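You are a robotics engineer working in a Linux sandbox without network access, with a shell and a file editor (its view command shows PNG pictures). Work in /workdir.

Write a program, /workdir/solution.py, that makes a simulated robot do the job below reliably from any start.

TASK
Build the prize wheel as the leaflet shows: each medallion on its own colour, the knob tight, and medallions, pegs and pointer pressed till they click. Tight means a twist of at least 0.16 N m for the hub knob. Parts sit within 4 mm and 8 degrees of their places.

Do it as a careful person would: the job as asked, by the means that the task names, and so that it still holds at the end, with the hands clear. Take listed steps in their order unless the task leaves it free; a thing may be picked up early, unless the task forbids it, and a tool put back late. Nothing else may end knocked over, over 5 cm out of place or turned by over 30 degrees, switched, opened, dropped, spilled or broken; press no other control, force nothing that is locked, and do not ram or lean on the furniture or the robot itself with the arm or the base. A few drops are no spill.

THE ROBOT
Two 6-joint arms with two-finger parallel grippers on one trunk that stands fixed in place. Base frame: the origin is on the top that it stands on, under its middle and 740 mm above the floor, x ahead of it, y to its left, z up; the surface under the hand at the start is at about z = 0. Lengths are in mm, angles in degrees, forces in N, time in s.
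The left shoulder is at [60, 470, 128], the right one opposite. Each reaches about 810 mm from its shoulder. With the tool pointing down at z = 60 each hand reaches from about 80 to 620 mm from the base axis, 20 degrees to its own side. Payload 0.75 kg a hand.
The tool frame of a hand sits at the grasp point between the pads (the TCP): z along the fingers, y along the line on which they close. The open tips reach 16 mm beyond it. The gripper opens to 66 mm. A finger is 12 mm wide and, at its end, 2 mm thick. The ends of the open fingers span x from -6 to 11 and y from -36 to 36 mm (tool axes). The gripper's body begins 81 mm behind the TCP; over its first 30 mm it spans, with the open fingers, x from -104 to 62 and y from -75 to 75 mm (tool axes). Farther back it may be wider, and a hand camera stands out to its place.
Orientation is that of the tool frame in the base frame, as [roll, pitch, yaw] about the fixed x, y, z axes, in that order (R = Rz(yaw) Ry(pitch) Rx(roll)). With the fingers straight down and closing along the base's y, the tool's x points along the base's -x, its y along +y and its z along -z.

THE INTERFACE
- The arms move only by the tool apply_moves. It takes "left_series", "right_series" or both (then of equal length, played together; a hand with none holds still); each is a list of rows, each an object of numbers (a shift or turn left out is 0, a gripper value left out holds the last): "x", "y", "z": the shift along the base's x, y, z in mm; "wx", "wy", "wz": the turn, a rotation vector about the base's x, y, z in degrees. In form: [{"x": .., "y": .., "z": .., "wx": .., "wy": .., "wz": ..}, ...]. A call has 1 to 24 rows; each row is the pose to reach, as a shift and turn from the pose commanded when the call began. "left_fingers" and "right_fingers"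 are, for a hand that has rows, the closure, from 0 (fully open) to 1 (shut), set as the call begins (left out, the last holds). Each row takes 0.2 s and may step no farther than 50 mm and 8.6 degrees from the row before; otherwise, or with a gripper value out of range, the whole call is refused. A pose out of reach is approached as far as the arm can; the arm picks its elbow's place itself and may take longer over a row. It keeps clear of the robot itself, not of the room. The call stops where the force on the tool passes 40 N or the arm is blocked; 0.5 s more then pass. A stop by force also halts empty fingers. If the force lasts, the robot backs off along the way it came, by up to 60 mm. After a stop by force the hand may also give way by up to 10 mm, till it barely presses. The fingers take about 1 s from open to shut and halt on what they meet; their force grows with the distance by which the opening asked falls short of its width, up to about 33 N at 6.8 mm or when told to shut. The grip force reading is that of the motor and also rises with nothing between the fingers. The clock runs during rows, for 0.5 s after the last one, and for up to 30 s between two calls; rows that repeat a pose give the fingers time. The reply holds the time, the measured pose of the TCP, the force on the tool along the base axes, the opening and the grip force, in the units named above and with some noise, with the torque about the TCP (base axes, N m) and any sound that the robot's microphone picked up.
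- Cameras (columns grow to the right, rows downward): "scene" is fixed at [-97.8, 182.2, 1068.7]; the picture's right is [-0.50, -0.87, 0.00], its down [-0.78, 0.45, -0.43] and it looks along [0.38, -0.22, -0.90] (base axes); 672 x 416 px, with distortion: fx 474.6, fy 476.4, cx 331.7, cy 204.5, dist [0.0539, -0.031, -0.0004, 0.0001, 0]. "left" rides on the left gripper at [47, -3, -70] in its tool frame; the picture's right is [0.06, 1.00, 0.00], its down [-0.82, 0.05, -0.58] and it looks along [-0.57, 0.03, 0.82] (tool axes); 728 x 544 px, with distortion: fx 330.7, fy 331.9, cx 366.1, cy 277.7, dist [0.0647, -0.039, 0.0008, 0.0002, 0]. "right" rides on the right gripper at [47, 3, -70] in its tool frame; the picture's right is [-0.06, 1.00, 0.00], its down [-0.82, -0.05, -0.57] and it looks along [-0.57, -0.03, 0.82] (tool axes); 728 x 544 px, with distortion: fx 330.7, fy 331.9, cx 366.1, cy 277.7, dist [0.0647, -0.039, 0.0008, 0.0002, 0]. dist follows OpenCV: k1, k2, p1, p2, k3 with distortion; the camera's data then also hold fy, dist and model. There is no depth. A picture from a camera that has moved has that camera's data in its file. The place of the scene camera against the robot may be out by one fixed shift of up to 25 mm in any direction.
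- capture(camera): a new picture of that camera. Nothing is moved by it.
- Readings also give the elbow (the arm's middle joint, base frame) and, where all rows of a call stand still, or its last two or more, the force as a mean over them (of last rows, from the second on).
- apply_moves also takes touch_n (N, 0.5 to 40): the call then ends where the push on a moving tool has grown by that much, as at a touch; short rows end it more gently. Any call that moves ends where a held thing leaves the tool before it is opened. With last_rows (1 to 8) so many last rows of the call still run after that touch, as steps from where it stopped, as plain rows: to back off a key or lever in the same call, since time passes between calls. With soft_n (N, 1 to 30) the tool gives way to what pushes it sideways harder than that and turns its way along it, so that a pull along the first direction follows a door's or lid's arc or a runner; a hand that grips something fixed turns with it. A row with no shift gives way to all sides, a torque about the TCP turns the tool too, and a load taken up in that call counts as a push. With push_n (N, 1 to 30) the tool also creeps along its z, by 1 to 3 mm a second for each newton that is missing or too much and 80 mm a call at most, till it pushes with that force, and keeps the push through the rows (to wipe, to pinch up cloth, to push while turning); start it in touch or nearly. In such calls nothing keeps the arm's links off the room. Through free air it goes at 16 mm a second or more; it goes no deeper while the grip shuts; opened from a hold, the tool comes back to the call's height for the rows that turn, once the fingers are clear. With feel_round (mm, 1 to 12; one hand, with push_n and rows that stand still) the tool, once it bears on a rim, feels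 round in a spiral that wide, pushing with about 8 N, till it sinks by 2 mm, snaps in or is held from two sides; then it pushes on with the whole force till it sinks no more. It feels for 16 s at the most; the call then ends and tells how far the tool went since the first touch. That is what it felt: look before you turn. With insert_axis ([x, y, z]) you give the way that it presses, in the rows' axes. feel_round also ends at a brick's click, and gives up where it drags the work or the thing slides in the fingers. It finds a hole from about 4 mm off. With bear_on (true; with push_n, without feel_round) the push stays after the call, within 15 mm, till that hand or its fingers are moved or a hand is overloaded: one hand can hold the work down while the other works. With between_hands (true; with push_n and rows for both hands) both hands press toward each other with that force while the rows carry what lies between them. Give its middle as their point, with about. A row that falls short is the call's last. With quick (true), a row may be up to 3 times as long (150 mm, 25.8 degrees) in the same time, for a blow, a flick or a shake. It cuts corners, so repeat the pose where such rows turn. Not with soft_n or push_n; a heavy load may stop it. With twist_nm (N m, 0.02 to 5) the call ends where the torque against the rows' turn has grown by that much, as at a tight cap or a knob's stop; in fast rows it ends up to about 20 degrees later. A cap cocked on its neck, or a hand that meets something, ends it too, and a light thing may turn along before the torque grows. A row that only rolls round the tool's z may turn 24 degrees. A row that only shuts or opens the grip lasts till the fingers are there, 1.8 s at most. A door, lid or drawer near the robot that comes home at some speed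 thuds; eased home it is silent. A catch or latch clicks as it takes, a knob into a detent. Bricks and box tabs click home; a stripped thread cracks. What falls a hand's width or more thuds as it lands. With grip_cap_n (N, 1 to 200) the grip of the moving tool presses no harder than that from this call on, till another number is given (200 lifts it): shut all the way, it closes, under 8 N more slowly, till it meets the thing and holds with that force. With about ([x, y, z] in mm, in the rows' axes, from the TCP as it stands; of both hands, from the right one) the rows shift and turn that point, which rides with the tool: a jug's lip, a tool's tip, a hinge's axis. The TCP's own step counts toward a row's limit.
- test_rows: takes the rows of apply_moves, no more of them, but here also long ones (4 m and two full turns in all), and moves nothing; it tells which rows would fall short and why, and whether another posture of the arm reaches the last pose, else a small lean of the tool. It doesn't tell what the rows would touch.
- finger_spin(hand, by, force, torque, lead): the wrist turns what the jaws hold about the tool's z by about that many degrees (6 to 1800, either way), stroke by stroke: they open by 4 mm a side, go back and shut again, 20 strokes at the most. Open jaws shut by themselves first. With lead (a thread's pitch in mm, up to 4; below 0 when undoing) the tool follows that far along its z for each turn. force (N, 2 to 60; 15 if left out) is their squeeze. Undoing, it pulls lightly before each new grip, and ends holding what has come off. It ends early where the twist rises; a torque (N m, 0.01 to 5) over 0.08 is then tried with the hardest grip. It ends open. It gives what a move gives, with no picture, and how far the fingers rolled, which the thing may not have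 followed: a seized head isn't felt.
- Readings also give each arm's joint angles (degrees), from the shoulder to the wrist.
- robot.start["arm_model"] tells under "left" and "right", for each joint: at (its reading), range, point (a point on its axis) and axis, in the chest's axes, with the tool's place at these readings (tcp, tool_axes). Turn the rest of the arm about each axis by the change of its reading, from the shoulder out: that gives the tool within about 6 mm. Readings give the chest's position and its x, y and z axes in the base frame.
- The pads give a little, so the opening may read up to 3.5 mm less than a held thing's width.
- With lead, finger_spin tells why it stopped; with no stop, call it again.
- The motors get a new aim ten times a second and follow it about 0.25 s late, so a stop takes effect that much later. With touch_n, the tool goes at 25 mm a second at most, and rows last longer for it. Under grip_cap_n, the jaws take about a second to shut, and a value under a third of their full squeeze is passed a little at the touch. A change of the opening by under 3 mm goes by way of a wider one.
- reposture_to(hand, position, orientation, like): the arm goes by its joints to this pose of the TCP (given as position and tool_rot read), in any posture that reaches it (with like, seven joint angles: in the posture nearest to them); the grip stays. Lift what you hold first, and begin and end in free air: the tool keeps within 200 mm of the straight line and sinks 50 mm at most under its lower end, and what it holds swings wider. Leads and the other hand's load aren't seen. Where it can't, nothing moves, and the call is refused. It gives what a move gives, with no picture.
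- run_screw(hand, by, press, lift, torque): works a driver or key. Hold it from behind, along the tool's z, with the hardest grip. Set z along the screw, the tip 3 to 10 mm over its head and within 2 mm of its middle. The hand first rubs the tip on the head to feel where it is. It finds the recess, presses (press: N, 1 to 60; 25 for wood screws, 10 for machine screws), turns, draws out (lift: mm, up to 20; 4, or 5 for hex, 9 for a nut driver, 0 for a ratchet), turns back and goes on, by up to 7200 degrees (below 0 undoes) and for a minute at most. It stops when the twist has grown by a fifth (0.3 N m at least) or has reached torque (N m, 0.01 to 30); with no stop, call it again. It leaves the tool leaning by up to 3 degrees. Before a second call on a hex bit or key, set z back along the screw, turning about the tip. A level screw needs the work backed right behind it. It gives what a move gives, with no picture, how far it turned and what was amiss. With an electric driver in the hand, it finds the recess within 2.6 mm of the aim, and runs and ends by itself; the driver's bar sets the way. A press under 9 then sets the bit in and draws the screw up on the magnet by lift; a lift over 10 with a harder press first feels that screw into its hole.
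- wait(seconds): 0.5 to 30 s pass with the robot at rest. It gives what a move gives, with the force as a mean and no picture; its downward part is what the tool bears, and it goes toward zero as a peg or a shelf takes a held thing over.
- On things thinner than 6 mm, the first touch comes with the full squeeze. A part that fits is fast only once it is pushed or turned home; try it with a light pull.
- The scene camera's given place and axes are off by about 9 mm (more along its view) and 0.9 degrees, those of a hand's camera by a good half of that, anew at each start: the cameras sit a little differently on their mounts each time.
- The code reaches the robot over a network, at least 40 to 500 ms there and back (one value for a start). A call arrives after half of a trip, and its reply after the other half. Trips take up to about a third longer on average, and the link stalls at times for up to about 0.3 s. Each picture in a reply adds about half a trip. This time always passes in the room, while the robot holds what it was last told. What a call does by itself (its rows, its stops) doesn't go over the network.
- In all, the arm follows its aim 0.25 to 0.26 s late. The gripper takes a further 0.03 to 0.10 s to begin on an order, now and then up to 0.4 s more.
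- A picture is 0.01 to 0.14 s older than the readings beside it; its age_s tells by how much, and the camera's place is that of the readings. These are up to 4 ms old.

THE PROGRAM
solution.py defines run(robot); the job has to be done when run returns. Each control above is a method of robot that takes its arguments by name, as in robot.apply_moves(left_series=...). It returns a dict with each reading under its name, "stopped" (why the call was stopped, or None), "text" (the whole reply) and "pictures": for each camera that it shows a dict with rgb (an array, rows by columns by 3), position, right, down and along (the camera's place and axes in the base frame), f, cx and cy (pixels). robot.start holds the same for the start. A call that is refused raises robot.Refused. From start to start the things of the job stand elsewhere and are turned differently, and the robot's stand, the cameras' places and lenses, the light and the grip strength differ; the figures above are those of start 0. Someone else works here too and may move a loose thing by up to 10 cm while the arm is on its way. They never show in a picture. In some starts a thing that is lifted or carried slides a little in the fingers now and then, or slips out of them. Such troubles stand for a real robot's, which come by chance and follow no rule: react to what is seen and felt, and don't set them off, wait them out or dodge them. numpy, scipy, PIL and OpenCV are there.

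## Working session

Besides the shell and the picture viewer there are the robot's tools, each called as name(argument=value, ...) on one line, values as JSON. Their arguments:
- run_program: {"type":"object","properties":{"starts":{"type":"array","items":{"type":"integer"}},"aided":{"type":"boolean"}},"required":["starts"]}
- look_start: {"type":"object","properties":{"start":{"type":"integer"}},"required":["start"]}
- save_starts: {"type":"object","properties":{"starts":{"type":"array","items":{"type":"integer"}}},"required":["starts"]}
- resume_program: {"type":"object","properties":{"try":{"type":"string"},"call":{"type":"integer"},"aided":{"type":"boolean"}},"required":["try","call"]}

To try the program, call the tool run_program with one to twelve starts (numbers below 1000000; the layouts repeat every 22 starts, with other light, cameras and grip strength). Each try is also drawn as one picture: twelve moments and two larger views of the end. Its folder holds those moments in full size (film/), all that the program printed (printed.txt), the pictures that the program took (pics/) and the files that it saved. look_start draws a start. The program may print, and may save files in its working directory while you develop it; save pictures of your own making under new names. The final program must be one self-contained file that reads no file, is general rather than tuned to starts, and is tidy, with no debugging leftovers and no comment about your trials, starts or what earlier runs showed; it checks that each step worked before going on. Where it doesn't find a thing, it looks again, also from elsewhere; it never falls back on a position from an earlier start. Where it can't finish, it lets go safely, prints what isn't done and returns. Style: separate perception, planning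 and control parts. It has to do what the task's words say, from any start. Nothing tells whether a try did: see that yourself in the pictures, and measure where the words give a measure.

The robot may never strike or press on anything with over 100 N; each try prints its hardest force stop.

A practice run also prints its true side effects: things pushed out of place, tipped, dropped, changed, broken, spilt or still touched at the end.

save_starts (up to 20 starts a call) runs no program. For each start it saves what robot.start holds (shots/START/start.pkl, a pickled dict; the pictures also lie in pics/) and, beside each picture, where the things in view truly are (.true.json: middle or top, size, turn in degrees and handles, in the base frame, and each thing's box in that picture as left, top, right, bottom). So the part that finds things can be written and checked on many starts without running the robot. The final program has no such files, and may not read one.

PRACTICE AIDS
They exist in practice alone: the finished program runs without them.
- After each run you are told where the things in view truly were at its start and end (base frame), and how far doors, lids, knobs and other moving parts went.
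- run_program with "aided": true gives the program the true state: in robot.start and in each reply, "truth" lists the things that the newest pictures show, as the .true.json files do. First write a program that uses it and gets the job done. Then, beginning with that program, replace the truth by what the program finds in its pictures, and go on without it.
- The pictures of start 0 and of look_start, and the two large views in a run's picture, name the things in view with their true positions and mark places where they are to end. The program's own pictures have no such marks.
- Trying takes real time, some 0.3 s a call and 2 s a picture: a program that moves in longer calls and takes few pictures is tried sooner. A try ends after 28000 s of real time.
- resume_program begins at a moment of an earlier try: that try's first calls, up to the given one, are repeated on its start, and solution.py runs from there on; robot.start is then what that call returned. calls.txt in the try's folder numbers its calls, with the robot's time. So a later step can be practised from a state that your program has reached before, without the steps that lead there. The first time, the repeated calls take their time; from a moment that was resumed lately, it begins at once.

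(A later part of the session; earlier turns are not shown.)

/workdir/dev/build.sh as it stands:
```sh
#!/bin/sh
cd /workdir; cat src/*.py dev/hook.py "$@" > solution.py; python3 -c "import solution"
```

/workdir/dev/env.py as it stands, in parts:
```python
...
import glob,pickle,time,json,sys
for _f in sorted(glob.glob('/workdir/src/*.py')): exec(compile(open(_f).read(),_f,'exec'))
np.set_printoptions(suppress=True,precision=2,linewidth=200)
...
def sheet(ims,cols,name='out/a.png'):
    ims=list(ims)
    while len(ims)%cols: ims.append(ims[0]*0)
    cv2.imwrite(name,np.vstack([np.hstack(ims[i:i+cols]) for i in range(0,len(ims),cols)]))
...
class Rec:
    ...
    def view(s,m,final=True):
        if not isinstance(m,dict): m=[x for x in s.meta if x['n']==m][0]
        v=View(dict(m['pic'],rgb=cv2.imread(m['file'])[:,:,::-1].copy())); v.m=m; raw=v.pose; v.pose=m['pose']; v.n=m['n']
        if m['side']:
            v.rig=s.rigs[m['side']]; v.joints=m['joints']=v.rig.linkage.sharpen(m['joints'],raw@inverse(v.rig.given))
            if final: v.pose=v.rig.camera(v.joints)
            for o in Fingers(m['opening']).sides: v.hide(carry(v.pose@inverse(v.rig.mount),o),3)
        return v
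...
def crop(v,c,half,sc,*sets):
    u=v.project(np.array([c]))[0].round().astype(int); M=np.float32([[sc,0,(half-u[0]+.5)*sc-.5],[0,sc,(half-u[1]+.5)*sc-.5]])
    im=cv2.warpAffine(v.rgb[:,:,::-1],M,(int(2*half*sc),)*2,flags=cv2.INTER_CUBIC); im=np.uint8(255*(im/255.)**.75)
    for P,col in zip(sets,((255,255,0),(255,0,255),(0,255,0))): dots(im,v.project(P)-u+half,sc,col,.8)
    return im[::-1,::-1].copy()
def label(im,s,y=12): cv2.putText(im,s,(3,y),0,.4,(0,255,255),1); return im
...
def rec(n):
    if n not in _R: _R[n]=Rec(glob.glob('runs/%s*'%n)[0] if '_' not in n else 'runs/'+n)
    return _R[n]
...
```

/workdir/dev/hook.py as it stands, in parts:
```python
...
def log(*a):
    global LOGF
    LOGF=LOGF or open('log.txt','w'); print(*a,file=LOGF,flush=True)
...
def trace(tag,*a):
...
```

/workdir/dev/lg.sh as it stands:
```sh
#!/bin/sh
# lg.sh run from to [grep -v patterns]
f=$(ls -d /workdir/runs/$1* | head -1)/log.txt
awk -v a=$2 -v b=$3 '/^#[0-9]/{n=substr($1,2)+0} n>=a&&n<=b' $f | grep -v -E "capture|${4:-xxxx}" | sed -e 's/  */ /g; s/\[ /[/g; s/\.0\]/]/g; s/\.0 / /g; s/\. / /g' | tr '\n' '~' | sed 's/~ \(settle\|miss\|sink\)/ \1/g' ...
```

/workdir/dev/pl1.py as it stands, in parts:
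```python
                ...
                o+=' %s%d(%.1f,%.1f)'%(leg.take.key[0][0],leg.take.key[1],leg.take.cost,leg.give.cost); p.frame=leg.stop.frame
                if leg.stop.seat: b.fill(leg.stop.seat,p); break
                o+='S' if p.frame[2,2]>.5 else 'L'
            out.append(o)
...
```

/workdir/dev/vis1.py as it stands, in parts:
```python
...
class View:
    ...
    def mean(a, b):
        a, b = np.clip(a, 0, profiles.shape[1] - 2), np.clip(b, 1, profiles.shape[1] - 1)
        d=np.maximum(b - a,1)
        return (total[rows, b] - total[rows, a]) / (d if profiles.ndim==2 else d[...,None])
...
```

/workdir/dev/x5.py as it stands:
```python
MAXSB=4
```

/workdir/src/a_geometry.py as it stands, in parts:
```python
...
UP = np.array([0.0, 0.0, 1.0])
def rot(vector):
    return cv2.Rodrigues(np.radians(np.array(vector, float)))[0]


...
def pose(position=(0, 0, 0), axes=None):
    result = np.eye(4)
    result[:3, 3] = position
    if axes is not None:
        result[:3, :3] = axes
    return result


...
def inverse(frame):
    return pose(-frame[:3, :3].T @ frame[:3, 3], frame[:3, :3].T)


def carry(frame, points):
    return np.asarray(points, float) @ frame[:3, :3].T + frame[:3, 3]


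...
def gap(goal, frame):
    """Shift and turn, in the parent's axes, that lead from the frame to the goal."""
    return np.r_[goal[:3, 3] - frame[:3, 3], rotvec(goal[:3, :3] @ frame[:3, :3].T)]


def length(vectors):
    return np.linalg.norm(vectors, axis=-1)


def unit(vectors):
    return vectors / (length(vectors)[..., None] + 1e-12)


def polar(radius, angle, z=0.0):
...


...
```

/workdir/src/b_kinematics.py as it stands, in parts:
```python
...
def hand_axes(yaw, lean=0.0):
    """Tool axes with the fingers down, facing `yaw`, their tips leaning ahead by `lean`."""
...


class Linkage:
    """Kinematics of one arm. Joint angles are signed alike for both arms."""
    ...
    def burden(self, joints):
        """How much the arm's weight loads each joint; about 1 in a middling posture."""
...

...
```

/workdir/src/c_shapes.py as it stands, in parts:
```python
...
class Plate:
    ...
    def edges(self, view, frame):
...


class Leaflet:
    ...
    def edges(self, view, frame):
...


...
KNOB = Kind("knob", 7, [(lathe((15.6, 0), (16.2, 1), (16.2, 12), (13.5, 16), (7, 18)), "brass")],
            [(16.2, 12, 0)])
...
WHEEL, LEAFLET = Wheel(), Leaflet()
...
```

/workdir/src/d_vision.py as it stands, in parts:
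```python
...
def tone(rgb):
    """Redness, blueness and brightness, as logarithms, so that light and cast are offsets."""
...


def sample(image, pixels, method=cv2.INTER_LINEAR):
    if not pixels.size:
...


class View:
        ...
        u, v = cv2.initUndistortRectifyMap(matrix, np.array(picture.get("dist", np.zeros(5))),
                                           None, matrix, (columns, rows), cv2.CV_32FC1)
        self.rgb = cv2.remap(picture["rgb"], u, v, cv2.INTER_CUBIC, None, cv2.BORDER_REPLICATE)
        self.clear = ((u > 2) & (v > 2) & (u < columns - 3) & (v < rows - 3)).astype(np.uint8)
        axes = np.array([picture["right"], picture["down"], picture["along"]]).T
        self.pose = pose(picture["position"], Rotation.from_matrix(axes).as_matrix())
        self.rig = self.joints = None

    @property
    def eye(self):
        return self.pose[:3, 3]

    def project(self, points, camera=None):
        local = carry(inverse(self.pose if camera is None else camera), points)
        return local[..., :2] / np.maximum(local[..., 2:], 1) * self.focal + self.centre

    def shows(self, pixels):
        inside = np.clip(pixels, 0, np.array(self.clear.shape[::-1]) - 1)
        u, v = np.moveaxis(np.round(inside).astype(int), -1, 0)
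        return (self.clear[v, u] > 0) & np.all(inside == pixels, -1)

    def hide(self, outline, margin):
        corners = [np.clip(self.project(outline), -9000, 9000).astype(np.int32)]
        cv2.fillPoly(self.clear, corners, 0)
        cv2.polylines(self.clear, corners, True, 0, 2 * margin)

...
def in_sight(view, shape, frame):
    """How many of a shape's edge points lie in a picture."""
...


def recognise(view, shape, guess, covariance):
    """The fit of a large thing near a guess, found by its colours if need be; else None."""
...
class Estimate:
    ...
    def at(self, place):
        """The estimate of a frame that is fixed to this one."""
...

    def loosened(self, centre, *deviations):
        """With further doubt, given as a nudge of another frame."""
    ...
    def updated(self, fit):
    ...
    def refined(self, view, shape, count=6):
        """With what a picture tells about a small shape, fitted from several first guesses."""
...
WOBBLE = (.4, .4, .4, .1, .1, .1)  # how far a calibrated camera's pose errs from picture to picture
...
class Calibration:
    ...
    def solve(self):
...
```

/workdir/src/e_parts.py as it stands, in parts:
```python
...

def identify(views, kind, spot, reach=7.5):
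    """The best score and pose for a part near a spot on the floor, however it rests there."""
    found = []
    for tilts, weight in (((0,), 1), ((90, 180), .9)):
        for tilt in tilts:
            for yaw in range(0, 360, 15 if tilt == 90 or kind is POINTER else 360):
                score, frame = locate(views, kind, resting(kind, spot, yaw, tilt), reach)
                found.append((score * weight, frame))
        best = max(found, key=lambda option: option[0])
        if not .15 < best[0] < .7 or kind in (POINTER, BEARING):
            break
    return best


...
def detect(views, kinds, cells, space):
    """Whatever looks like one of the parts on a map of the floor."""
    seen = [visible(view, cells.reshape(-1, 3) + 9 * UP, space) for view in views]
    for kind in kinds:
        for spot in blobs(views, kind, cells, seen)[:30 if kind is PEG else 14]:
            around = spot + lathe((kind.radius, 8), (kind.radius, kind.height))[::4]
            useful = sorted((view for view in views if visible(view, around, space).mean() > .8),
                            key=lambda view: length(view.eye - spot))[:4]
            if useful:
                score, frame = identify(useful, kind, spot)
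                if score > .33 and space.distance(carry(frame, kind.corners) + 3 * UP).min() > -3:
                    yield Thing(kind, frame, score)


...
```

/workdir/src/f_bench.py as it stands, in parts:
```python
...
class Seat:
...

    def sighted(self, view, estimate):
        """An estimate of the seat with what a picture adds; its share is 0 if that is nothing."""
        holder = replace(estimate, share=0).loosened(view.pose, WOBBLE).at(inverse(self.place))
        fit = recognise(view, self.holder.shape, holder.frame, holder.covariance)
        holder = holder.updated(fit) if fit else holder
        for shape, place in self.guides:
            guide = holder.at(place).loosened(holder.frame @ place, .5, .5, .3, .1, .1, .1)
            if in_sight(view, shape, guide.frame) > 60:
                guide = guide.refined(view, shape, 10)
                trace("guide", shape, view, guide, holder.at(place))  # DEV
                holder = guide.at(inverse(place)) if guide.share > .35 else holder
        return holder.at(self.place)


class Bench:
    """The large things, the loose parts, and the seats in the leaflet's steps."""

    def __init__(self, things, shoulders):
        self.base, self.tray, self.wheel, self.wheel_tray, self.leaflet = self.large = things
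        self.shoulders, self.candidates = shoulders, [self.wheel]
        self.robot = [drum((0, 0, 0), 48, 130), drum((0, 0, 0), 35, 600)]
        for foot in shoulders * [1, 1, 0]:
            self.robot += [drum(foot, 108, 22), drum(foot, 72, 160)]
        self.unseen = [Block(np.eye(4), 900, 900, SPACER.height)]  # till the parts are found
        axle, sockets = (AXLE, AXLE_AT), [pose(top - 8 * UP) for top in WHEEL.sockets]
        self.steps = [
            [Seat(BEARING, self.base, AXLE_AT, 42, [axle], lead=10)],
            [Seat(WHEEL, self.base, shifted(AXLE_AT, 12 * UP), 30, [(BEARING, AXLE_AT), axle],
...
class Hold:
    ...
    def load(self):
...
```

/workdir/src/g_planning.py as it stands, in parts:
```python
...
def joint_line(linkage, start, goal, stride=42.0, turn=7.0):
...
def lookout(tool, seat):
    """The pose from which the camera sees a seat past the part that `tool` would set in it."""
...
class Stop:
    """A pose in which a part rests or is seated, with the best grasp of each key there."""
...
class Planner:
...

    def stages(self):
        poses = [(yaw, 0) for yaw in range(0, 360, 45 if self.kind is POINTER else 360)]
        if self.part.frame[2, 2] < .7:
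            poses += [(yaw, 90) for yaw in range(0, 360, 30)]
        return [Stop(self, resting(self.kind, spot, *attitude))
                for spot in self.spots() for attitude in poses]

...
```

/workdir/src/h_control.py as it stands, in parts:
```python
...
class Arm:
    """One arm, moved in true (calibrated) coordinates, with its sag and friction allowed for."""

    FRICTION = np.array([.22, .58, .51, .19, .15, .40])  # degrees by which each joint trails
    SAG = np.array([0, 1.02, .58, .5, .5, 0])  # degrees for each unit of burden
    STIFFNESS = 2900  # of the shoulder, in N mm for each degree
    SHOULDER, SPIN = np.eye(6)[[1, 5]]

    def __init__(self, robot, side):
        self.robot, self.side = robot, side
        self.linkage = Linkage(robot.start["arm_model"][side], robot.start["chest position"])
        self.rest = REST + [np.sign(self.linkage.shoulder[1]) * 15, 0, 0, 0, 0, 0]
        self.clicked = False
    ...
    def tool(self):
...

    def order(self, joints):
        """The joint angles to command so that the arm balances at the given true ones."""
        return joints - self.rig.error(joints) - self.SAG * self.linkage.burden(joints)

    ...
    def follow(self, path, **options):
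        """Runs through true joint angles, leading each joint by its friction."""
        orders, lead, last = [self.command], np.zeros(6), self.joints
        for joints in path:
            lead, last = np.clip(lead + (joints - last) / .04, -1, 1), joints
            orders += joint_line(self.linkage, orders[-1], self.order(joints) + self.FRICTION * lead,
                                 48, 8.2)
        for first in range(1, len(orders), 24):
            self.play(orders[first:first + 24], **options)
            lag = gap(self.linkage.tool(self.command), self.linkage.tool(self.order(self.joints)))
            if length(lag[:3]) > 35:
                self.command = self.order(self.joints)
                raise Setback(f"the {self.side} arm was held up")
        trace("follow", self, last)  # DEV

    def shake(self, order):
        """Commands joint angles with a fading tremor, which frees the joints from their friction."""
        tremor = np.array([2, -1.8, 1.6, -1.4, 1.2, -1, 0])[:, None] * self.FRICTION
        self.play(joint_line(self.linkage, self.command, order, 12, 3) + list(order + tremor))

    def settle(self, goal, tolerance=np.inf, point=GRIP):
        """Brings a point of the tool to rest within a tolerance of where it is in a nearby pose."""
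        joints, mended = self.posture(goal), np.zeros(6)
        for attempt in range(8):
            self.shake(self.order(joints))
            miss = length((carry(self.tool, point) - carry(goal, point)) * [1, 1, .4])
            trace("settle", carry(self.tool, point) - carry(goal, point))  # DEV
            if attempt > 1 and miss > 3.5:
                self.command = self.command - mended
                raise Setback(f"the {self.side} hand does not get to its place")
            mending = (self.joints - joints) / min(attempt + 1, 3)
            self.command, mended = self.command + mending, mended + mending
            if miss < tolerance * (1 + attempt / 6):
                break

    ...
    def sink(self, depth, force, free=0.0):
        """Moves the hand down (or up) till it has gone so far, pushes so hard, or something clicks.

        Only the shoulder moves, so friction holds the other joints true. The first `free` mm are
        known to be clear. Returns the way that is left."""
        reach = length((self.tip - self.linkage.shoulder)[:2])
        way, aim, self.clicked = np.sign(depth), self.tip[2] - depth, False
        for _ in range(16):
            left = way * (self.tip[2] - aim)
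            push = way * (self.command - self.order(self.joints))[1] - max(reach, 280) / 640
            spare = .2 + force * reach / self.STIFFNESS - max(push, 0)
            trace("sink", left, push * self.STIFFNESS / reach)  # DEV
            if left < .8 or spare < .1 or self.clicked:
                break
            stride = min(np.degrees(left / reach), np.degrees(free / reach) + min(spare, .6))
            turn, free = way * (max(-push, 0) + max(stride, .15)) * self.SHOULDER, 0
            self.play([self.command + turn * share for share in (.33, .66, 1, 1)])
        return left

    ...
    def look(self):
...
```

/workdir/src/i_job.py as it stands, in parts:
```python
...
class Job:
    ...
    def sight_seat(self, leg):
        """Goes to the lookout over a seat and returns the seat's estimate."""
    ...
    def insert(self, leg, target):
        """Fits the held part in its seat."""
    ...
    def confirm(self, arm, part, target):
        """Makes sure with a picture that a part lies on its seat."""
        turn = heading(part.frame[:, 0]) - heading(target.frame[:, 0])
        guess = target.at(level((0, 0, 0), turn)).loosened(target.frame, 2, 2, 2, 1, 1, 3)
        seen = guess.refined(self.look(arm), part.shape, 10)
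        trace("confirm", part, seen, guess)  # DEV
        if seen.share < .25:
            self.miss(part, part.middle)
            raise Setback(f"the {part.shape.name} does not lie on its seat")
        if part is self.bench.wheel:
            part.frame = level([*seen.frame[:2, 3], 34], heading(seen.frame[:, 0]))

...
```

```bash
cd /workdir && cat > /tmp/a.py <<'E'
exec(open('dev/env.py').read())
for s in (0,9):
    out,steps=pickle.load(open(f'runs/031_start{s}/d.pkl','rb'))
    st=pickle.load(open(f'runs/031_start{s}/log.pkl','rb'))['start']; K=Linkage(st['arm_model']['right'],st['chest position'])
    for r in (400,615):
        q=K.solve(pose(K.shoulder*[1,1,0]+polar(r,35,120),hand_axes(35,20))); o=q-Arm.SAG*K.burden(q)
        for k in 'abcde':
            L=[x for x in out if x[0]==r and x[1]==k]; G=np.array([gap(K.tool(o+x[3]),K.tool(q)) for x in L]); G=np.c_[G[:,:3]@rot([0,0,35]),G[:,3:]@rot([0,0,35])]
            print(s,r,k,'mean',G.mean(0),'sd',G.std(0))
        for rr,sg,seq in steps:
            if rr==r:
                d=sg*np.array([1,1,-1,1,-1,1]); G=np.array([gap(K.tool(o+x*d),K.tool(q+d*(1+.08*i))) for i,x in enumerate(seq)]); G=np.c_[G[:,:3]@rot([0,0,35]),G[:,3:]@rot([0,0,35])]
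                print('  step',sg,'mean',G.mean(0),'sd',G.std(0))
E
python3 /tmp/a.py
```

```text
0 400 a mean [-0.11  0.43 -1.15 -0.08  0.3   0.05] sd [0.58 0.34 0.57 0.1  0.11 0.12]
0 400 b mean [-0.01  0.26 -0.66 -0.13  0.21  0.07] sd [0.56 0.21 0.41 0.1  0.1  0.11]
0 400 c mean [-0.14  0.29 -0.7  -0.09  0.24  0.08] sd [0.54 0.55 0.38 0.13 0.12 0.05]
0 400 d mean [-0.31 -0.46 -0.64 -0.23  0.2   0.09] sd [0.31 0.38 0.4  0.09 0.07 0.09]
0 400 e mean [-0.13  0.12 -0.46 -0.14  0.15  0.04] sd [0.31 0.51 0.25 0.14 0.1  0.09]
  step 1 mean [-2.22 -2.03  0.46 -0.32  0.22 -0.07] sd [0.3  0.49 0.25 0.16 0.09 0.08]
  step -1 mean [ 2.69  1.05 -1.18 -0.04  0.1  -0.15] sd [0.36 0.31 0.26 0.12 0.11 0.08]
0 615 a mean [-0.15  0.18  1.14 -0.19  0.05 -0.06] sd [0.65 0.6  3.67 0.08 0.48 0.09]
0 615 b mean [-0.32  0.31 -1.99 -0.15  0.4  -0.04] sd [0.97 0.47 0.98 0.04 0.19 0.1 ]
0 615 c mean [-0.51  0.07 -0.22 -0.16  0.2  -0.07] sd [0.52 0.34 1.98 0.08 0.21 0.05]
0 615 d mean [-0.88 -0.62 -0.3  -0.25  0.21 -0.11] sd [0.39 0.44 1.25 0.08 0.12 0.05]
0 615 e mean [-0.47 -0.47  0.5  -0.15  0.21 -0.13] sd [0.5  0.52 2.03 0.08 0.17 0.11]
  step 1 mean [-0.46 -3.15  8.23 -0.35 -0.55  0.05] sd [0.83 0.58 0.57 0.1  0.21 0.06]
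  step -1 mean [ 0.64  2.67 -4.59  0.05  0.33 -0.11] sd [0.82 0.55 0.53 0.09 0.19 0.05]
9 400 a mean [ 0.6   0.37 -1.69 -0.21  0.3   0.02] sd [0.69 0.44 0.76 0.08 0.2  0.14]
9 400 b mean [ 0.21  0.12 -1.45 -0.27  0.25  0.1 ] sd [0.53 0.46 0.7  0.05 0.13 0.08]
9 400 c mean [ 0.21  0.1  -1.29 -0.12  0.19 -0.07] sd [0.61 0.39 0.73 0.06 0.11 0.06]
9 400 d mean [-0.04 -0.78 -1.2  -0.27  0.25  0.03] sd [0.43 0.54 0.44 0.09 0.1  0.11]
9 400 e mean [ 0.22  0.19 -0.96 -0.12  0.18 -0.04] sd [0.46 0.97 0.71 0.15 0.11 0.08]
  step 1 mean [-1.81 -2.19 -0.6  -0.36  0.1  -0.04] sd [0.33 0.43 0.52 0.15 0.13 0.1 ]
  step -1 mean [ 3.28  1.29 -1.59  0.    0.12 -0.09] sd [0.47 0.48 0.42 0.08 0.14 0.06]
9 615 a mean [ 0.6   0.53 -0.17 -0.18  0.04 -0.09] sd [0.42 0.94 2.98 0.06 0.34 0.08]
9 615 b mean [-0.15  0.53 -2.41 -0.19  0.47 -0.  ] sd [0.87 0.42 1.03 0.08 0.18 0.15]
9 615 c mean [ 0.04 -0.18 -0.36 -0.21  0.17 -0.14] sd [0.67 1.06 2.82 0.04 0.32 0.09]
9 615 d mean [-0.27 -0.66  0.31 -0.25  0.14 -0.15] sd [0.87 1.03 2.66 0.15 0.3  0.09]
9 615 e mean [ 0.24 -0.35 -0.17 -0.2   0.12 -0.1 ] sd [0.62 0.47 1.22 0.09 0.21 0.18]
  step 1 mean [-0.45 -2.85  6.72 -0.31 -0.43 -0.33] sd [0.56 0.35 0.39 0.14 0.22 0.06]
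  step -1 mean [ 1.25  3.07 -5.7   0.1   0.49  0.02] sd [0.86 0.37 0.33 0.08 0.24 0.08]
```

```bash
cd /workdir && cat > dev/ed.py <<'E'
import glob
def sub(old,new,count=1):
    hits=[(f,open(f).read()) for f in sorted(glob.glob('/workdir/src/*.py'))+['/workdir/dev/hook.py']]
    hits=[(f,s) for f,s in hits if old in s]
    n=sum(s.count(old) for f,s in hits)
    assert n==count, (n,old[:80])
    for f,s in hits: open(f,'w').write(s.replace(old,new))
def block(first,until,new):
    """replace from `first` up to (not including) `until`"""
    hits=[(f,open(f).read()) for f in sorted(glob.glob('/workdir/src/*.py'))+['/workdir/dev/hook.py']]
    hits=[(f,s) for f,s in hits if first in s]; assert len(hits)==1 and hits[0][1].count(first)==1,(len(hits),first)
    f,s=hits[0]; a=s.index(first); b=s.index(until,a+len(first)) if until else len(s)
    open(f,'w').write(s[:a]+new+s[b:])
E
python3 - <<'E'
exec(open('/workdir/dev/ed.py').read())
sub('''    FRICTION = np.array([.22, .58, .51, .19, .15, .40])  # degrees by which each joint trails
''','')
sub('''    def order(self, joints):''','''    @property
    def reach(self):
        return length((self.tip - self.linkage.shoulder)[:2])

    def friction(self, joints):
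        """The degrees by which each joint trails; the shoulder's grow with its load."""
        reach = length((self.linkage.tool(joints)[:3, 3] - self.linkage.shoulder)[:2])
        return np.array([.22, max(reach, 280) / 680, .48, .19, .15, .4])

    def order(self, joints):''')
sub('''            orders += joint_line(self.linkage, orders[-1], self.order(joints) + self.FRICTION * lead,
                                 48, 8.2)''','''            order = self.order(joints) + self.friction(joints) * lead
            orders += joint_line(self.linkage, orders[-1], order, 48, 8.2)''')
sub('''np.array([2, -1.8, 1.6, -1.4, 1.2, -1, 0])[:, None] * self.FRICTION''','''np.array([-2.2, 2, -1.8, 1.55, -1.3, 1.1, 0])[:, None] * self.friction(order)''')
sub('''* [1, 1, .4])
            trace("settle"''','''* [1, 1, .3])
            trace("settle"''')
sub('''if attempt > 1 and miss > 3.5:''','''if attempt > 2 and miss > 3.5:''')
sub('''/ min(attempt + 1, 3)''','''/ min(attempt + 1.4, 3)''')
sub('''        reach = length((self.tip - self.linkage.shoulder)[:2])
        way, aim''','''        reach, friction = self.reach, self.friction(self.joints)[1]
        way, aim''')
sub('''[1] - max(reach, 280) / 640''','''[1] - friction''')
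block('''    def sighted(self, view, estimate):''','''class Bench:''','''    def sighted(self, view, estimate):
        """An estimate of the seat with what a picture adds; its share is 0 if that is nothing.

        A piece of the base's outline can mislead, so a surprise there needs a guide's support."""
        holder = replace(estimate, share=0).loosened(view.pose, WOBBLE).at(inverse(self.place))
        fit = recognise(view, self.holder.shape, holder.frame, holder.covariance)
        if fit:
            found, supported = self.guided(view, holder.updated(fit))
            surprise = length(gap(found.frame, estimate.frame)[:3])
            if supported or surprise < 3 or isinstance(self.holder.shape, Wheel):
                return found
        return self.guided(view, holder)[0]

    def guided(self, view, holder):
        """The seat's estimate from its holder's and from the guides, and whether any was seen."""
        supported = False
        for shape, place in self.guides:
            guide = holder.at(place).loosened(holder.frame @ place, .5, .5, .3, .1, .1, .1)
            if in_sight(view, shape, guide.frame) > 60:
                guide = guide.refined(view, shape, 10)
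                trace("guide", shape, view, guide, holder.at(place))  # DEV
                if guide.share > .35:
                    holder, supported = guide.at(inverse(place)), True
        return holder.at(self.place), supported


''')
sub('''    def stages(self):
''','''    def stages(self):
        if self.kind is WHEEL:  # there is room for it only where it was taken
            return [Stop(self, self.part.frame)]
''')
sub('''        if leg.stop.seat:
            self.insert(leg, target or self.sight_seat(leg))''','''        if target:
            self.reach(leg.give.arm, lookout(leg.give.tool, leg.stop.seat))
            self.look(leg.give.arm)
        if leg.stop.seat:
            self.insert(leg, target or self.sight_seat(leg))''')
sub('''        if seen.share < .25:''','''        if seen.share < .25 or length(gap(seen.frame, guess.frame)[:3]) > 4.5:''')
E
cat dev/pl1.py; cat > /tmp/a.py <<'E'
exec(open('dev/env.py').read())
R=rec('029_start0'); V=[R.view(m) for m in R.meta if m['side'] and m['n']<=127]
spot=np.array([156,-165,0.]); ims=[]
for v in V:
    if v.shows(v.project(spot[None]+9*UP))[0] and length(v.eye-spot)<420:
        sc,fr=identify([v],KNOB,spot,12); 
        im=crop(v,spot+9*UP,45,2.4,carry(fr,KNOB.edges(v,fr).points[::3])); label(im,'%d d%.0f sc %.2f'%(v.n,length(v.eye-spot),sc)); ims.append(im)
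        px=v.project((fr[:3,3]+12*UP)[None]); print(v.n,fr[:3,3],sc,tone(sample(v.rgb,px[None]))[0,0]-v.wood, unit(v.eye-spot)[2])
sheet(ims,5)
E
python3 /tmp/a.py; grep PART runs/029_start0/log.txt
```

```text
exec(open('dev/env.py').read())
import types
def bench_of(d):
    r=rec(d); M=r.marks; arms=[types.SimpleNamespace(side=k,linkage=r.rigs[k].linkage) for k in ('left','right')]
    b=Bench([Thing(BASE,M['base']),Thing(PARTS_TRAY,M['tray']),Thing(WHEEL,M['wheel']),Thing(WHEEL_TRAY,shifted(M['wheel'],-4*UP)),Thing(LEAFLET,M['leaflet'])],np.array([a.linkage.shoulder for a in arms]))
    t=time.time(); b.take_stock([r.view(m) for m in r.meta if m['side']],b.scatter); print(d,'stock %.0fs'%(time.time()-t),len(b.parts),'min %.2f'%min(p.score for p in b.parts),'spare',[(p.shape.name[:3],round(p.score*100)) for p in b.candidates if p not in b.parts])
    return b,arms
if __name__=='__main__':
  for d in SURV[int(sys.argv[1]):int(sys.argv[2])]:
    b,arms=bench_of(d); out=[]; t=time.time(); J=types.SimpleNamespace(bench=b)
    for st in b.steps:
        while seats:=[s for s in st if not s.filled]:
            try: p=Job.find(J,seats)
            except AttributeError: out.append('MISSING'); seats[0].filled=True; continue
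            o=p.shape.name[:3]+('/' if p.frame[2,2]<.9 else '')
            for i in range(6):
                try: leg,turn=Planner(b,arms,p,[s for s in seats if s.kind is p.shape],None,0).next_leg()
                except Setback: o+=' FAIL%s'%p.middle.round(); b.fill([s for s in seats if s.kind is p.shape][0],p); break
                if turn: b.wheel.frame=b.wheel.frame@level((0,0,0),turn); o+=' T%d'%turn; continue
                o+=' %s%d(%.1f,%.1f)'%(leg.take.key[0][0],leg.take.key[1],leg.take.cost,leg.give.cost); p.frame=leg.stop.frame
                if leg.stop.seat: b.fill(leg.stop.seat,p); break
                o+='S' if p.frame[2,2]>.5 else 'L'
            out.append(o)
    print('  ',' | '.join(out),'%.0fs'%(time.time()-t))
52 [ 157.75 -164.5     0.  ] 0.7461850355164639 [ 0.05 -0.28 -0.09] 0.7225218563469107
55 [ 157.75 -165.75    0.  ] 0.7207101667165965 [ 0.07 -0.32 -0.14] 0.8138274189393199
76 [ 156.5 -167.    18. ] 0.4788371023796894 [-0.16 -0.08  0.09] 0.9761036503616148
79 [ 156.5  -165.75    0.  ] 0.6051313043082605 [-0.2   0.02  0.11] 0.9320913854505997
110 [ 156.5  -165.75    0.  ] 0.7750513196441328 [ 0.14 -0.31 -0.37] 0.607410124527444
113 [ 155.25 -165.75    0.  ] 0.7809234769851912 [ 0.13 -0.3  -0.35] 0.7000240773273886
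  PART wheel 1.00 [380.9 314.3 20.0] up 1.0 
  PART green medallion 0.95 [403.3 -475.5 10.5] up 1.0 
  PART yellow medallion 0.95 [366.0 -191.2 14.5] up 1.0 
  PART red medallion 0.95 [163.3 -375.2 10.5] up 1.0 
  PART spacer 0.94 [498.0 52.8 29.0] up 1.0 
  PART blue medallion 0.94 [272.5 -470.0 10.5] up 1.0 
  PART peg 0.93 [504.8 136.8 15.0] up 1.0 
  PART peg 0.93 [328.8 -427.5 15.0] up 1.0 
  PART pointer 0.92 [526.3 -270.0 9.5] up 1.0 
  PART bearing 0.92 [384.5 -302.0 10.0] up 1.0 
  PART peg 0.91 [514.0 -360.7 15.0] up 1.0 
  PART peg 0.89 [153.8 -118.0 15.0] up 1.0 
  PART peg 0.88 [446.0 -320.7 19.0] up 1.0 
  PART black medallion 0.88 [190.0 -267.2 10.5] up 1.0 
  PART white medallion 0.82 [343.3 -475.2 10.5] up 1.0 
  PART peg 0.73 [187.3 -426.0 15.0] up 1.0 
  PART peg 0.55 [167.0 -167.7 6.0] up 0.0 spare
  PART peg 0.52 [152.3 -155.2 6.0] up 0.0 spare
  PART red medallion 0.45 [490.3 -283.2 13.0] up 0.0 spare
```

View /workdir/out/a.png

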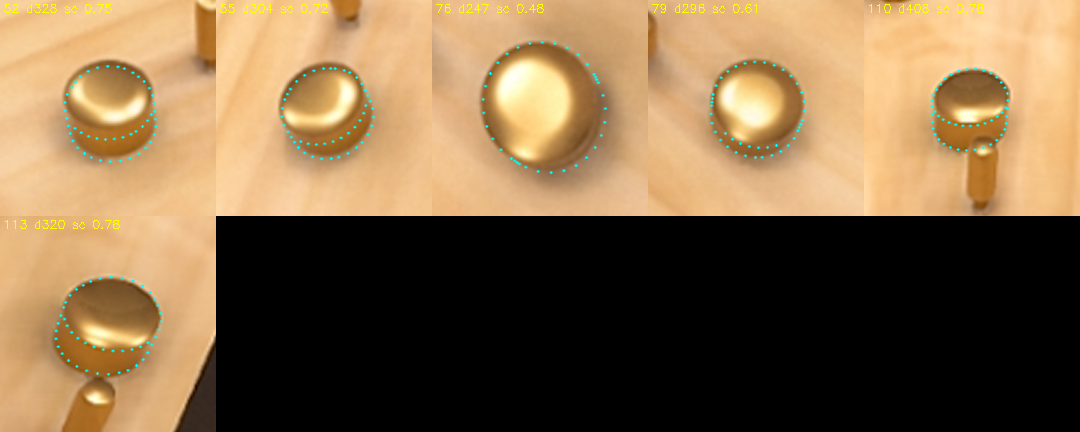

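```bash
cd /workdir && python3 - <<'E'
exec(open('/workdir/dev/ed.py').read())
sub('''def identify(views, kind, spot, reach=7.5):''','''def identify(views, kind, spot, reach):''')
sub('''                score, frame = identify(useful, kind, spot)
''','''                score, frame = identify(useful, kind, spot, 15 if kind is KNOB else 7.5)
''')
E
echo "MAXSB=5" > dev/x5.py; dev/build.sh dev/x5.py
```

```text
(no output)
```

run_program(starts=[0,21,2], aided=true)

```text
start 0: the program ran to its end; ended at 891 s after 401 calls; force stops 0; side effects: wheel yellow is still touched; picture: runs/032_start0/film.png
truly, at the start (base frame, mm): wheel base middle [358.0, 40.0, 45.0], turned -90.0 degrees; nylon bearing middle [386.0, -299.0, 10.0], turned 112.0 degrees; prize wheel middle [373.0, 316.0, 20.0], turned -60.0 degrees; long spacer middle [495.0, 57.0, 29.0], turned -103.0 degrees; red medallion middle [165.0, -375.0, 11.0], turned -103.0 degrees; yellow medallion middle [366.0, -188.0, 15.0], turned -4.0 degrees; green medallion middle [407.0, -472.0, 11.0], turned 142.0 degrees; blue medallion middle [275.0, -468.0, 11.0], turned 102.0 degrees; white medallion middle [347.0, -471.0, 11.0], turned -126.0 degrees; hub knob middle [156.0, -165.0, 9.0], turned -68.0 degrees; black medallion middle [190.0, -267.0, 11.0], turned 89.0 degrees; brass peg middle [500.0, 141.0, 15.0], turned -75.0 degrees; brass peg middle [189.0, -424.0, 15.0], turned -10.0 degrees; brass peg middle [152.0, -117.0, 15.0], turned 141.0 degrees; brass peg middle [448.0, -316.0, 19.0], turned 136.0 degrees; brass peg middle [516.0, -355.0, 15.0], turned -59.0 degrees
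truly, at the end (base frame, mm): wheel base middle [358.0, 40.0, 45.0], turned -90.0 degrees; prize wheel middle [359.0, 60.0, 50.0], turned -90.0 degrees; long spacer middle [495.0, 57.0, 29.0], turned -103.0 degrees; red medallion middle [165.0, -375.0, 11.0], turned -103.0 degrees; yellow medallion middle [409.0, 32.0, 103.0], turned 72.0 degrees; hub knob middle [358.0, 60.0, 76.0], turned -26.0 degrees; black medallion middle [190.0, -267.0, 11.0], turned 89.0 degrees; brass peg middle [500.0, 141.0, 15.0], turned -75.0 degrees; brass peg middle [189.0, -424.0, 15.0], turned -10.0 degrees; brass peg middle [152.0, -117.0, 15.0], turned 141.0 degrees; brass peg middle [516.0, -355.0, 15.0], turned -59.0 degrees; leaflet middle [635.0, 38.0, 133.0], turned -91.0 degrees; wheel tray middle [372.0, 317.0, 7.0], turned -80.0 degrees; fittings tray middle [363.0, -260.0, 7.0], turned -90.0 degrees
setback: row 3 steps farther than a row can; nothing moved
   at 139
setback: row 3 steps farther than a row can; nothing moved
   at 141
knob twisted with 0.43 N m
setback: row 3 steps farther than a row can; nothing moved
   at 363
setback: row 3 steps farther than a row can; nothing moved
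   at 367
setback: row 3 steps farther than a row can; nothing moved
   at 401
HALTED
calls 401 real 1076 robot 1021 cpu 54 mem 305

start 21: the program ran to its end; ended at 423 s after 188 calls; force stops 0; side effects: wheel bearing is still touched; picture: runs/032_start21/film.png
truly, at the start (base frame, mm): wheel base middle [213.0, 81.0, 45.0], turned -89.0 degrees; nylon bearing middle [-25.0, -268.0, 6.0], turned -136.0 degrees; prize wheel middle [240.0, 354.0, 20.0], turned -74.0 degrees; long spacer middle [365.0, -35.0, 29.0], turned 92.0 degrees; red medallion middle [221.0, -230.0, 15.0], turned -99.0 degrees; yellow medallion middle [200.0, -278.0, 15.0], turned 141.0 degrees; green medallion middle [175.0, -204.0, 15.0], turned -112.0 degrees; blue medallion middle [59.0, -237.0, 11.0], turned 6.0 degrees; white medallion middle [359.0, -93.0, 11.0], turned -11.0 degrees; hub knob middle [371.0, -212.0, 9.0], turned -77.0 degrees; black medallion middle [182.0, -405.0, 11.0], turned 94.0 degrees; brass peg middle [183.0, -152.0, 19.0], turned 106.0 degrees; brass peg middle [357.0, -283.0, 15.0], turned 137.0 degrees; brass peg middle [107.0, -79.0, 19.0], turned 3.0 degrees; brass peg middle [172.0, -127.0, 19.0], turned -2.0 degrees; brass peg middle [36.0, -352.0, 15.0], turned 39.0 degrees
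truly, at the end (base frame, mm): wheel base middle [239.0, 97.0, 45.0], turned -90.0 degrees; nylon bearing middle [230.0, 73.0, 71.0], turned -106.0 degrees; prize wheel middle [240.0, 354.0, 20.0], turned -74.0 degrees; long spacer middle [365.0, -35.0, 29.0], turned 92.0 degrees; red medallion middle [221.0, -230.0, 15.0], turned -99.0 degrees; yellow medallion middle [200.0, -278.0, 15.0], turned 141.0 degrees; green medallion middle [175.0, -204.0, 15.0], turned -112.0 degrees; blue medallion middle [59.0, -237.0, 11.0], turned 6.0 degrees; white medallion middle [359.0, -93.0, 11.0], turned -11.0 degrees; hub knob middle [371.0, -212.0, 9.0], turned -77.0 degrees; brass peg middle [183.0, -152.0, 19.0], turned 106.0 degrees; brass peg middle [357.0, -283.0, 15.0], turned 137.0 degrees; brass peg middle [107.0, -79.0, 19.0], turned 3.0 degrees; brass peg middle [172.0, -127.0, 19.0], turned -2.0 degrees; brass peg middle [36.0, -352.0, 15.0], turned 39.0 degrees; brass peg middle [353.0, -153.0, 15.0], turned 57.0 degrees
setback: row 4 steps farther than a row can; nothing moved
   at 146
setback: row 3 steps farther than a row can; nothing moved
   at 148
setback: row 4 steps farther than a row can; nothing moved
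   at 179
setback: row 3 steps farther than a row can; nothing moved
   at 184
setback: row 3 steps farther than a row can; nothing moved
   at 188
HALTED
calls 188 real 496 robot 456 cpu 37 mem 311

start 2: the program ran to its end; ended at 1793 s after 810 calls; force stops 0; side effects: wheel peg is still touched; picture: runs/032_start2/film.png
truly, at the start (base frame, mm): wheel base middle [266.0, -21.0, 45.0], turned -90.0 degrees; nylon bearing middle [344.0, -530.0, 6.0], turned -73.0 degrees; prize wheel middle [261.0, 300.0, 20.0], turned -95.0 degrees; long spacer middle [116.0, -252.0, 29.0], turned -9.0 degrees; red medallion middle [233.0, -313.0, 15.0], turned 5.0 degrees; yellow medallion middle [67.0, -190.0, 11.0], turned -25.0 degrees; green medallion middle [417.0, -236.0, 11.0], turned 171.0 degrees; blue medallion middle [414.0, -50.0, 11.0], turned -163.0 degrees; white medallion middle [306.0, -305.0, 15.0], turned -5.0 degrees; hub knob middle [412.0, -183.0, 9.0], turned -72.0 degrees; black medallion middle [343.0, -223.0, 15.0], turned 38.0 degrees; brass peg middle [125.0, -125.0, 15.0], turned 129.0 degrees; brass peg middle [408.0, -302.0, 15.0], turned 82.0 degrees; brass peg middle [309.0, -346.0, 19.0], turned -171.0 degrees; brass peg middle [232.0, -376.0, 19.0], turned 102.0 degrees; brass peg middle [204.0, -233.0, 19.0], turned -141.0 degrees
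truly, at the end (base frame, mm): wheel base middle [266.0, -23.0, 45.0], turned -90.0 degrees; prize wheel middle [266.0, -3.0, 50.0], turned -152.0 degrees; long spacer middle [116.0, -252.0, 29.0], turned -9.0 degrees; red medallion middle [217.0, -29.0, 53.0], turned 34.0 degrees; yellow medallion middle [264.0, -58.0, 53.0], turned -58.0 degrees; green medallion middle [313.0, -32.0, 53.0], turned -115.0 degrees; blue medallion middle [314.0, 23.0, 53.0], turned 57.0 degrees; white medallion middle [268.0, 52.0, 53.0], turned 23.0 degrees; hub knob middle [266.0, -3.0, 76.0], turned 65.0 degrees; black medallion middle [219.0, 26.0, 53.0], turned 109.0 degrees; brass peg middle [227.0, 69.0, 58.0], turned 127.0 degrees; brass peg middle [223.0, -72.0, 59.0], turned 126.0 degrees; brass peg middle [184.0, 0.0, 58.0], turned -127.0 degrees; brass peg middle [312.0, 70.0, 100.0], turned 144.0 degrees; brass peg middle [348.0, -6.0, 58.0], turned -145.0 degrees; red pointer middle [196.0, -470.0, 10.0], turned -27.0 degrees
knob twisted with 0.47 N m
setback: row 3 steps farther than a row can; nothing moved
   at 347
setback: the seat of the blue medallion is not where it was
   at 354
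setback: row 3 steps farther than a row can; nothing moved
   at 802
setback: row 3 steps farther than a row can; nothing moved
   at 806
setback: row 3 steps farther than a row can; nothing moved
   at 810
HALTED
calls 810 real 2163 robot 2081 cpu 84 mem 310
```

```bash
cd /workdir && dev/lg.sh 032_start21 128 190 PART
```

```text
#128 l 8 t 281.3 [-88.5 213.8 172.3] f [-0.6 -1 0.6] tq 0.02 op 66  settle [0.2 0.6 0.3]
 sight Wheel doubt 2.9 m 119 sh 0.54 [0.7 0.1 1.7 -0 -0.2 0]
 sight Plate doubt 2.9 m 66 sh 0.70 [-0.6 -2.2 -1.3 -0.2 0.1 -0.1]
 sight Plate doubt 2.9 m 42 sh 0.52 [0.3 0.3 0.2 -0 -0 0]
#130 l 17 t 287 [254.8 519.7 257.6] f [-0.8 -1.3 -0.5] tq 0.15 op 66  miss [0.5 -2.3 -2] q [15 -30 112 -0 98 0.]
 sight Plate doubt 3.5 m 145 sh 0.71 [1.4 2.2 0.3 0 0.1 -0.2]
 sight Plate doubt 75.3 m 148 sh 0.72 [2.4 4.2 -0.7 0.2 0.2 -0.2]
 sight Plate doubt 3.5 m 123 sh 0.60 [-0.3 0.7 0 -0 0 -0.2]
 sight Plate doubt 75.3 m 123 sh 0.60 [-0.2 0.9 -0.1 -0 0 -0.2]
 sight Wheel doubt 3.5 m 159 sh 0.36 [1.4 0 -0.1 -0 0 -0.3]
 sight Wheel doubt 125.7 m 159 sh 0.36 [1.5 0 -0.1 -0 0 -0.4]
 sight Plate doubt 3.5 m 164 sh 0.80 [0.4 -0.2 -0.1 -0 0 0.4]
 sight Plate doubt 75.3 m 164 sh 0.80 [0.6 -0.1 -0.2 -0.1 0 0.5]
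 sight Leaflet doubt 3.5 m 108 sh 0.53 [1.7 1.2 1.5 0 -0 0.2]
 sight Leaflet doubt 75.3 m 112 sh 0.56 [1.6 1.2 2.4 0.1 -0 0.1]
CHECKPOINT 131 bearing real 320 cpu 32
LEG #131 bearing [-22.5 -268.2 6] up 1 cost 0.2 ('right', 20, 0) op 66 66 seat [238.4 119.3 22] turn 0
#132 r 18 {'fingers': 0.0} t 307.1 [-14.7 -269.1 62.7] f [-0.3 3.3 1.9] tq 0.02 op 66  miss [1.9 2.1 -0.7] q [122 -29 153 -16 40 43.]
#133 r 8 t 309.8 [-17.4 -269.1 63] f [-3.1 4.5 1.2] tq -0.02 op 66  settle [-0.8 2 -0.4]
 EXAM 0.78 0.78 [-0.8 1.3 2.1 0.3 0.2 6.1] ERR [1.8 1 2.1] tilt 0/0
#135 r 5 t 312.6 [-16.4 -272 25.8] f [-0.8 -0.6 4] tq 0.05 op 66  miss [0.9 -2.2 -0.7] q [122 -21 157 -22 29 50.]
#136 r 8 t 315.2 [-16.8 -271.5 22.2] f [-1.9 0.7 -3.3] tq -0.06 op 66  settle [0.5 -1.8 -2.3]
#137 r 8 t 317.8 [-17.9 -268.9 26.5] f [-3.5 2.4 -1] tq -0.09 op 66  settle [-0.7 0.9 2]
#138 r 8 t 320.5 [-17.6 -269.9 24.9] f [-3.4 4.3 -0.1] tq -0.01 op 66  settle [-0.4 -0.2 0.4]
 CLOSER 0.74 [-0.4 0.7 0 -0 0.1 0.2] ERR [1.3 1.7 2.1] tilt 0/0 sink left 4.6 push -6.0
#140 r 4 t 323.1 [-15.5 -271.5 20.4] f [2.3 -4.6 8.1] tq 0.06 op 66  sink left -0.2 push 1.2
#141 r 1 {'fingers': 1.0} t 325 [-17.1 -271.7 20.3] f [1.1 -5.4 4.5] tq -0.01 op 51.2 
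#142 r 2 t 326.4 [-17.2 -271.6 20.3] f [1.5 -5 4.2] tq -0.01 op 51.2 
#143 r 4 t 328.1 [-15.4 -272.2 65.4] f [1.3 0.7 -5.9] tq -0.07 op 51.2  miss [1.9 -0.4 0.2] q [122 -29 152 -16 41 43.]
#144 r 24 t 334.1 [241.3 112.2 194] f [-5.8 -16.2 -5.9] tq -0.08 op 51.2 
#145 r 1 t 335.3 [241 112.2 154.9] f [-0.7 1.7 2.8] tq -0.12 op 51.2  miss [-1.4 -1.2 0.1] q [73 44 39 1 77 -2.]
SETBACK #146 row 4 steps farther than a row can; nothing moved
LEG #146 bearing [-23.7 -266.3 8.1] up 1 cost 0.4 ('right', 20, 0) op 66 66 seat [238.4 119.3 22] turn 0
#147 r 1 t 337 [242.5 111.8 152.8] f [-5.3 -14 -4.2] tq 0.11 op 51.2  miss [0.1 -1.5 -2] q [73 44 39 1 77 -2.]
SETBACK #148 row 3 steps farther than a row can; nothing moved
LEG #148 bearing [-23.7 -266.3 8.1] up 1 cost 0.6 ('right', 20, 0) op 66 66 stage 1 [485 -405 0] turn 0
#149 r 24 t 343.9 [479 -410.4 200] f [-7.5 0 -3.9] tq -0.06 op 51.2 
#150 r 4 t 345.7 [480.3 -410.1 62.2] f [0.4 0.8 2.7] tq -0.04 op 51.2  miss [0.4 -0.9 -0.8] q [8 10 113 4 38 -10.]
#151 r 8 t 348.3 [479.7 -409.9 62.8] f [-1.6 -0.1 -3] tq -0.08 op 51.2  settle [-0.3 -0.7 -0.3]
 HOLD 0.71 [0.1 0.1 0.1 -0.3 -0.3] 0.71 [0.1 0.1 0.1 -0.5 -0.3] ERR [4.7 5.1 -2.1] tilt 0/1
#153 r 4 t 351.2 [479.9 -409.3 28.1] f [1.1 1.1 3.4] tq -0.06 op 51.2  miss [0.1 -0 1.2] q [8 14 116 4 31 -11.]
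#154 r 8 t 353.7 [477.8 -409.5 24.7] f [0.8 0 -2.4] tq -0.08 op 51.2  settle [-1.5 -0.2 -0.2] sink left 9.3 push -3.9
#155 r 4 t 355.6 [477 -409.3 19.2] f [-4.8 -0.8 1.7] tq -0.05 op 51.2  sink left 3.7 push 0.7
#156 r 4 t 357.3 [476.5 -410.3 16.3] f [-7.4 -1.8 0.5] tq 0.06 op 51.2  sink left 0.8 push -1.1
#157 r 1 t 358.5 [476.8 -409.4 17.2] f [-4 0.7 -0.8] tq -0.06 op 51.2 
#158 r 4 {'fingers': 0.0} t 360.5 [477.4 -410.8 17.3] f [-2.5 -1.2 -1.9] tq 0.04 op 66 
#159 r 4 t 362.3 [480.3 -410.8 65.7] f [1.1 0.7 -5.2] tq 0.03 op 66  miss [2.8 0.4 3.4] q [8 10 112 3 39 -10.]
LEG #159 bearing [483.9 -405.7 4.3] up 1 cost 4 ('right', 20, 0) op 66 66 seat [238.4 119.3 22] turn 0
#160 r 11 {'fingers': 0.0} t 366.5 [482.6 -412.6 65.1] f [-8.2 -4 0.6] tq 0.05 op 66  miss [2.3 -0.8 1.2] q [17 16 103 -23 56 83.]
#161 r 8 t 369.1 [481 -411.9 63.6] f [-1.3 1.2 -2.7] tq -0.04 op 66  settle [0.7 -0.1 -0.3]
 EXAM 0.83 0.79 [-0.3 -0.4 0.6 0.2 -0 70] ERR [4.6 3.9 -1.1] tilt 0/0
#163 r 5 t 372.3 [481.7 -412.4 26.4] f [1.2 0.2 4] tq 0.03 op 66  miss [1.6 -0.2 0.8] q [17 20 106 -25 50 87.]
#164 r 8 t 375.1 [480.5 -409.1 27.1] f [-6.7 -2 0.3] tq -0.02 op 66  settle [0.4 3.2 3.5]
#165 r 8 t 377.7 [482.7 -412.4 22.8] f [-2.5 0 -0.4] tq -0.05 op 66  settle [2.6 -0.2 -0.8]
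#166 r 8 t 380.4 [479.9 -412.7 21.8] f [-1.4 -0.1 -2] tq 0.01 op 66  settle [-0.2 -0.5 -1.8]
 CLOSER 0.75 [0.5 0 -0.2 0.1 0 -0.2] ERR [5.1 3.9 -1.3] tilt 0/0
#168 r 8 t 383.9 [481.2 -413.5 25.7] f [-3.4 -1.3 0.5] tq -0.03 op 66  settle [0.7 -1.3 2.4]
#169 r 8 t 386.5 [480.9 -413 22.9] f [-0.4 -0.1 -0.1] tq -0.05 op 66  settle [0.4 -0.8 -0.4]
 CLOSER 0.76 [0.2 0.2 0.2 0 -0 -0.1] ERR [5.2 4 -1.1] tilt 0/0
#171 r 8 t 389.9 [481.5 -412.3 23.4] f [0.9 1.1 -0.4] tq -0.11 op 66  settle [0.8 -0.2 -0.2]
 CLOSER 0.75 [-0.1 -0.2 -0.1 0 0 -0.1] ERR [5.1 3.9 -1.2] tilt 0/0 sink left 3.9 push -3.8
#173 r 4 t 392.5 [481.4 -412.9 21.3] f [0.7 -0.5 3.5] tq 0.03 op 66  sink left 1.7 push 1.0
#174 r 4 t 394.2 [479.6 -413.3 19.2] f [-4.3 -1.3 3.5] tq 0.03 op 66  sink left -0.4 push 1.0
#175 r 1 {'fingers': 1.0} t 396.4 [480 -413.9 19.4] f [-4.2 -2.3 4.3] tq 0.09 op 51.2 
#176 r 2 t 397.8 [480.1 -413.9 19.4] f [-3.5 -1.7 4.5] tq 0.07 op 51.2 
#177 r 4 t 399.6 [478 -414.7 64.5] f [0.4 0.7 -5.5] tq 0 op 51.2  miss [-1.9 -0.8 0.1] q [17 16 103 -23 57 83.]
#178 r 23 t 405.3 [238.8 111.2 152.7] f [-0.3 -3.5 0.4] tq 0.01 op 51.2  miss [-4 -2.1 -2.4] q [75 45 37 -5 79 15.]
SETBACK #179 row 4 steps farther than a row can; nothing moved
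LEG #179 bearing [484.2 -406 4.9] up 1 cost 4.8 ('right', 20, 0) op 66 66 stage 1 [230 75 22] turn 0
#180 r 11 t 409.4 [232.7 68.8 85.3] f [-0.7 0.4 3] tq -0.06 op 51.2  miss [0.2 0.6 -0.7] q [67 38 62 17 68 -58.]
#181 r 8 t 412 [232.7 68.5 87.6] f [1.2 0.6 0.4] tq 0.04 op 51.2  settle [0.3 0.4 1.6]
 HOLD 0.64 [-0.7 0.1 0.2 -0 -0.9] 0.64 [-0.7 0.1 0.2 0 -1] ERR [-1.7 2 -0.1] tilt 1/1
#183 r 5 t 415 [232.5 67.8 46.6] f [-1.3 -5.1 2] tq -0.05 op 51.2  miss [-0.1 -2.2 -3.2] q [67 40 66 17 62 -59.]
SETBACK #184 row 3 steps farther than a row can; nothing moved
#185 r 1 t 416.7 [233.4 68.4 46.2] f [3.2 6.6 0.1] tq 0.1 op 51.2 
#186 r 7 t 419.1 [234.4 66.9 115.6] f [1.1 0.7 -5.1] tq 0.07 op 51.2  miss [0.6 -1.3 -2.5] q [67 37 58 16 73 -56.]
LEG #186 bearing [484.2 -406 4.9] up 1 cost 4.9 ('right', 20, 0) op 66 66 stage 1 [230 75 22] turn 0
#187 r 10 t 422.4 [234.3 68.5 84.7] f [4.7 14.2 -1.7] tq 0.07 op 51.2  miss [0.9 0.1 -1.5] q [74 33 71 -6 57 17.]
SETBACK #188 row 3 steps farther than a row can; nothing moved
CHECKPOINT 188 end real 496 cpu 37
```

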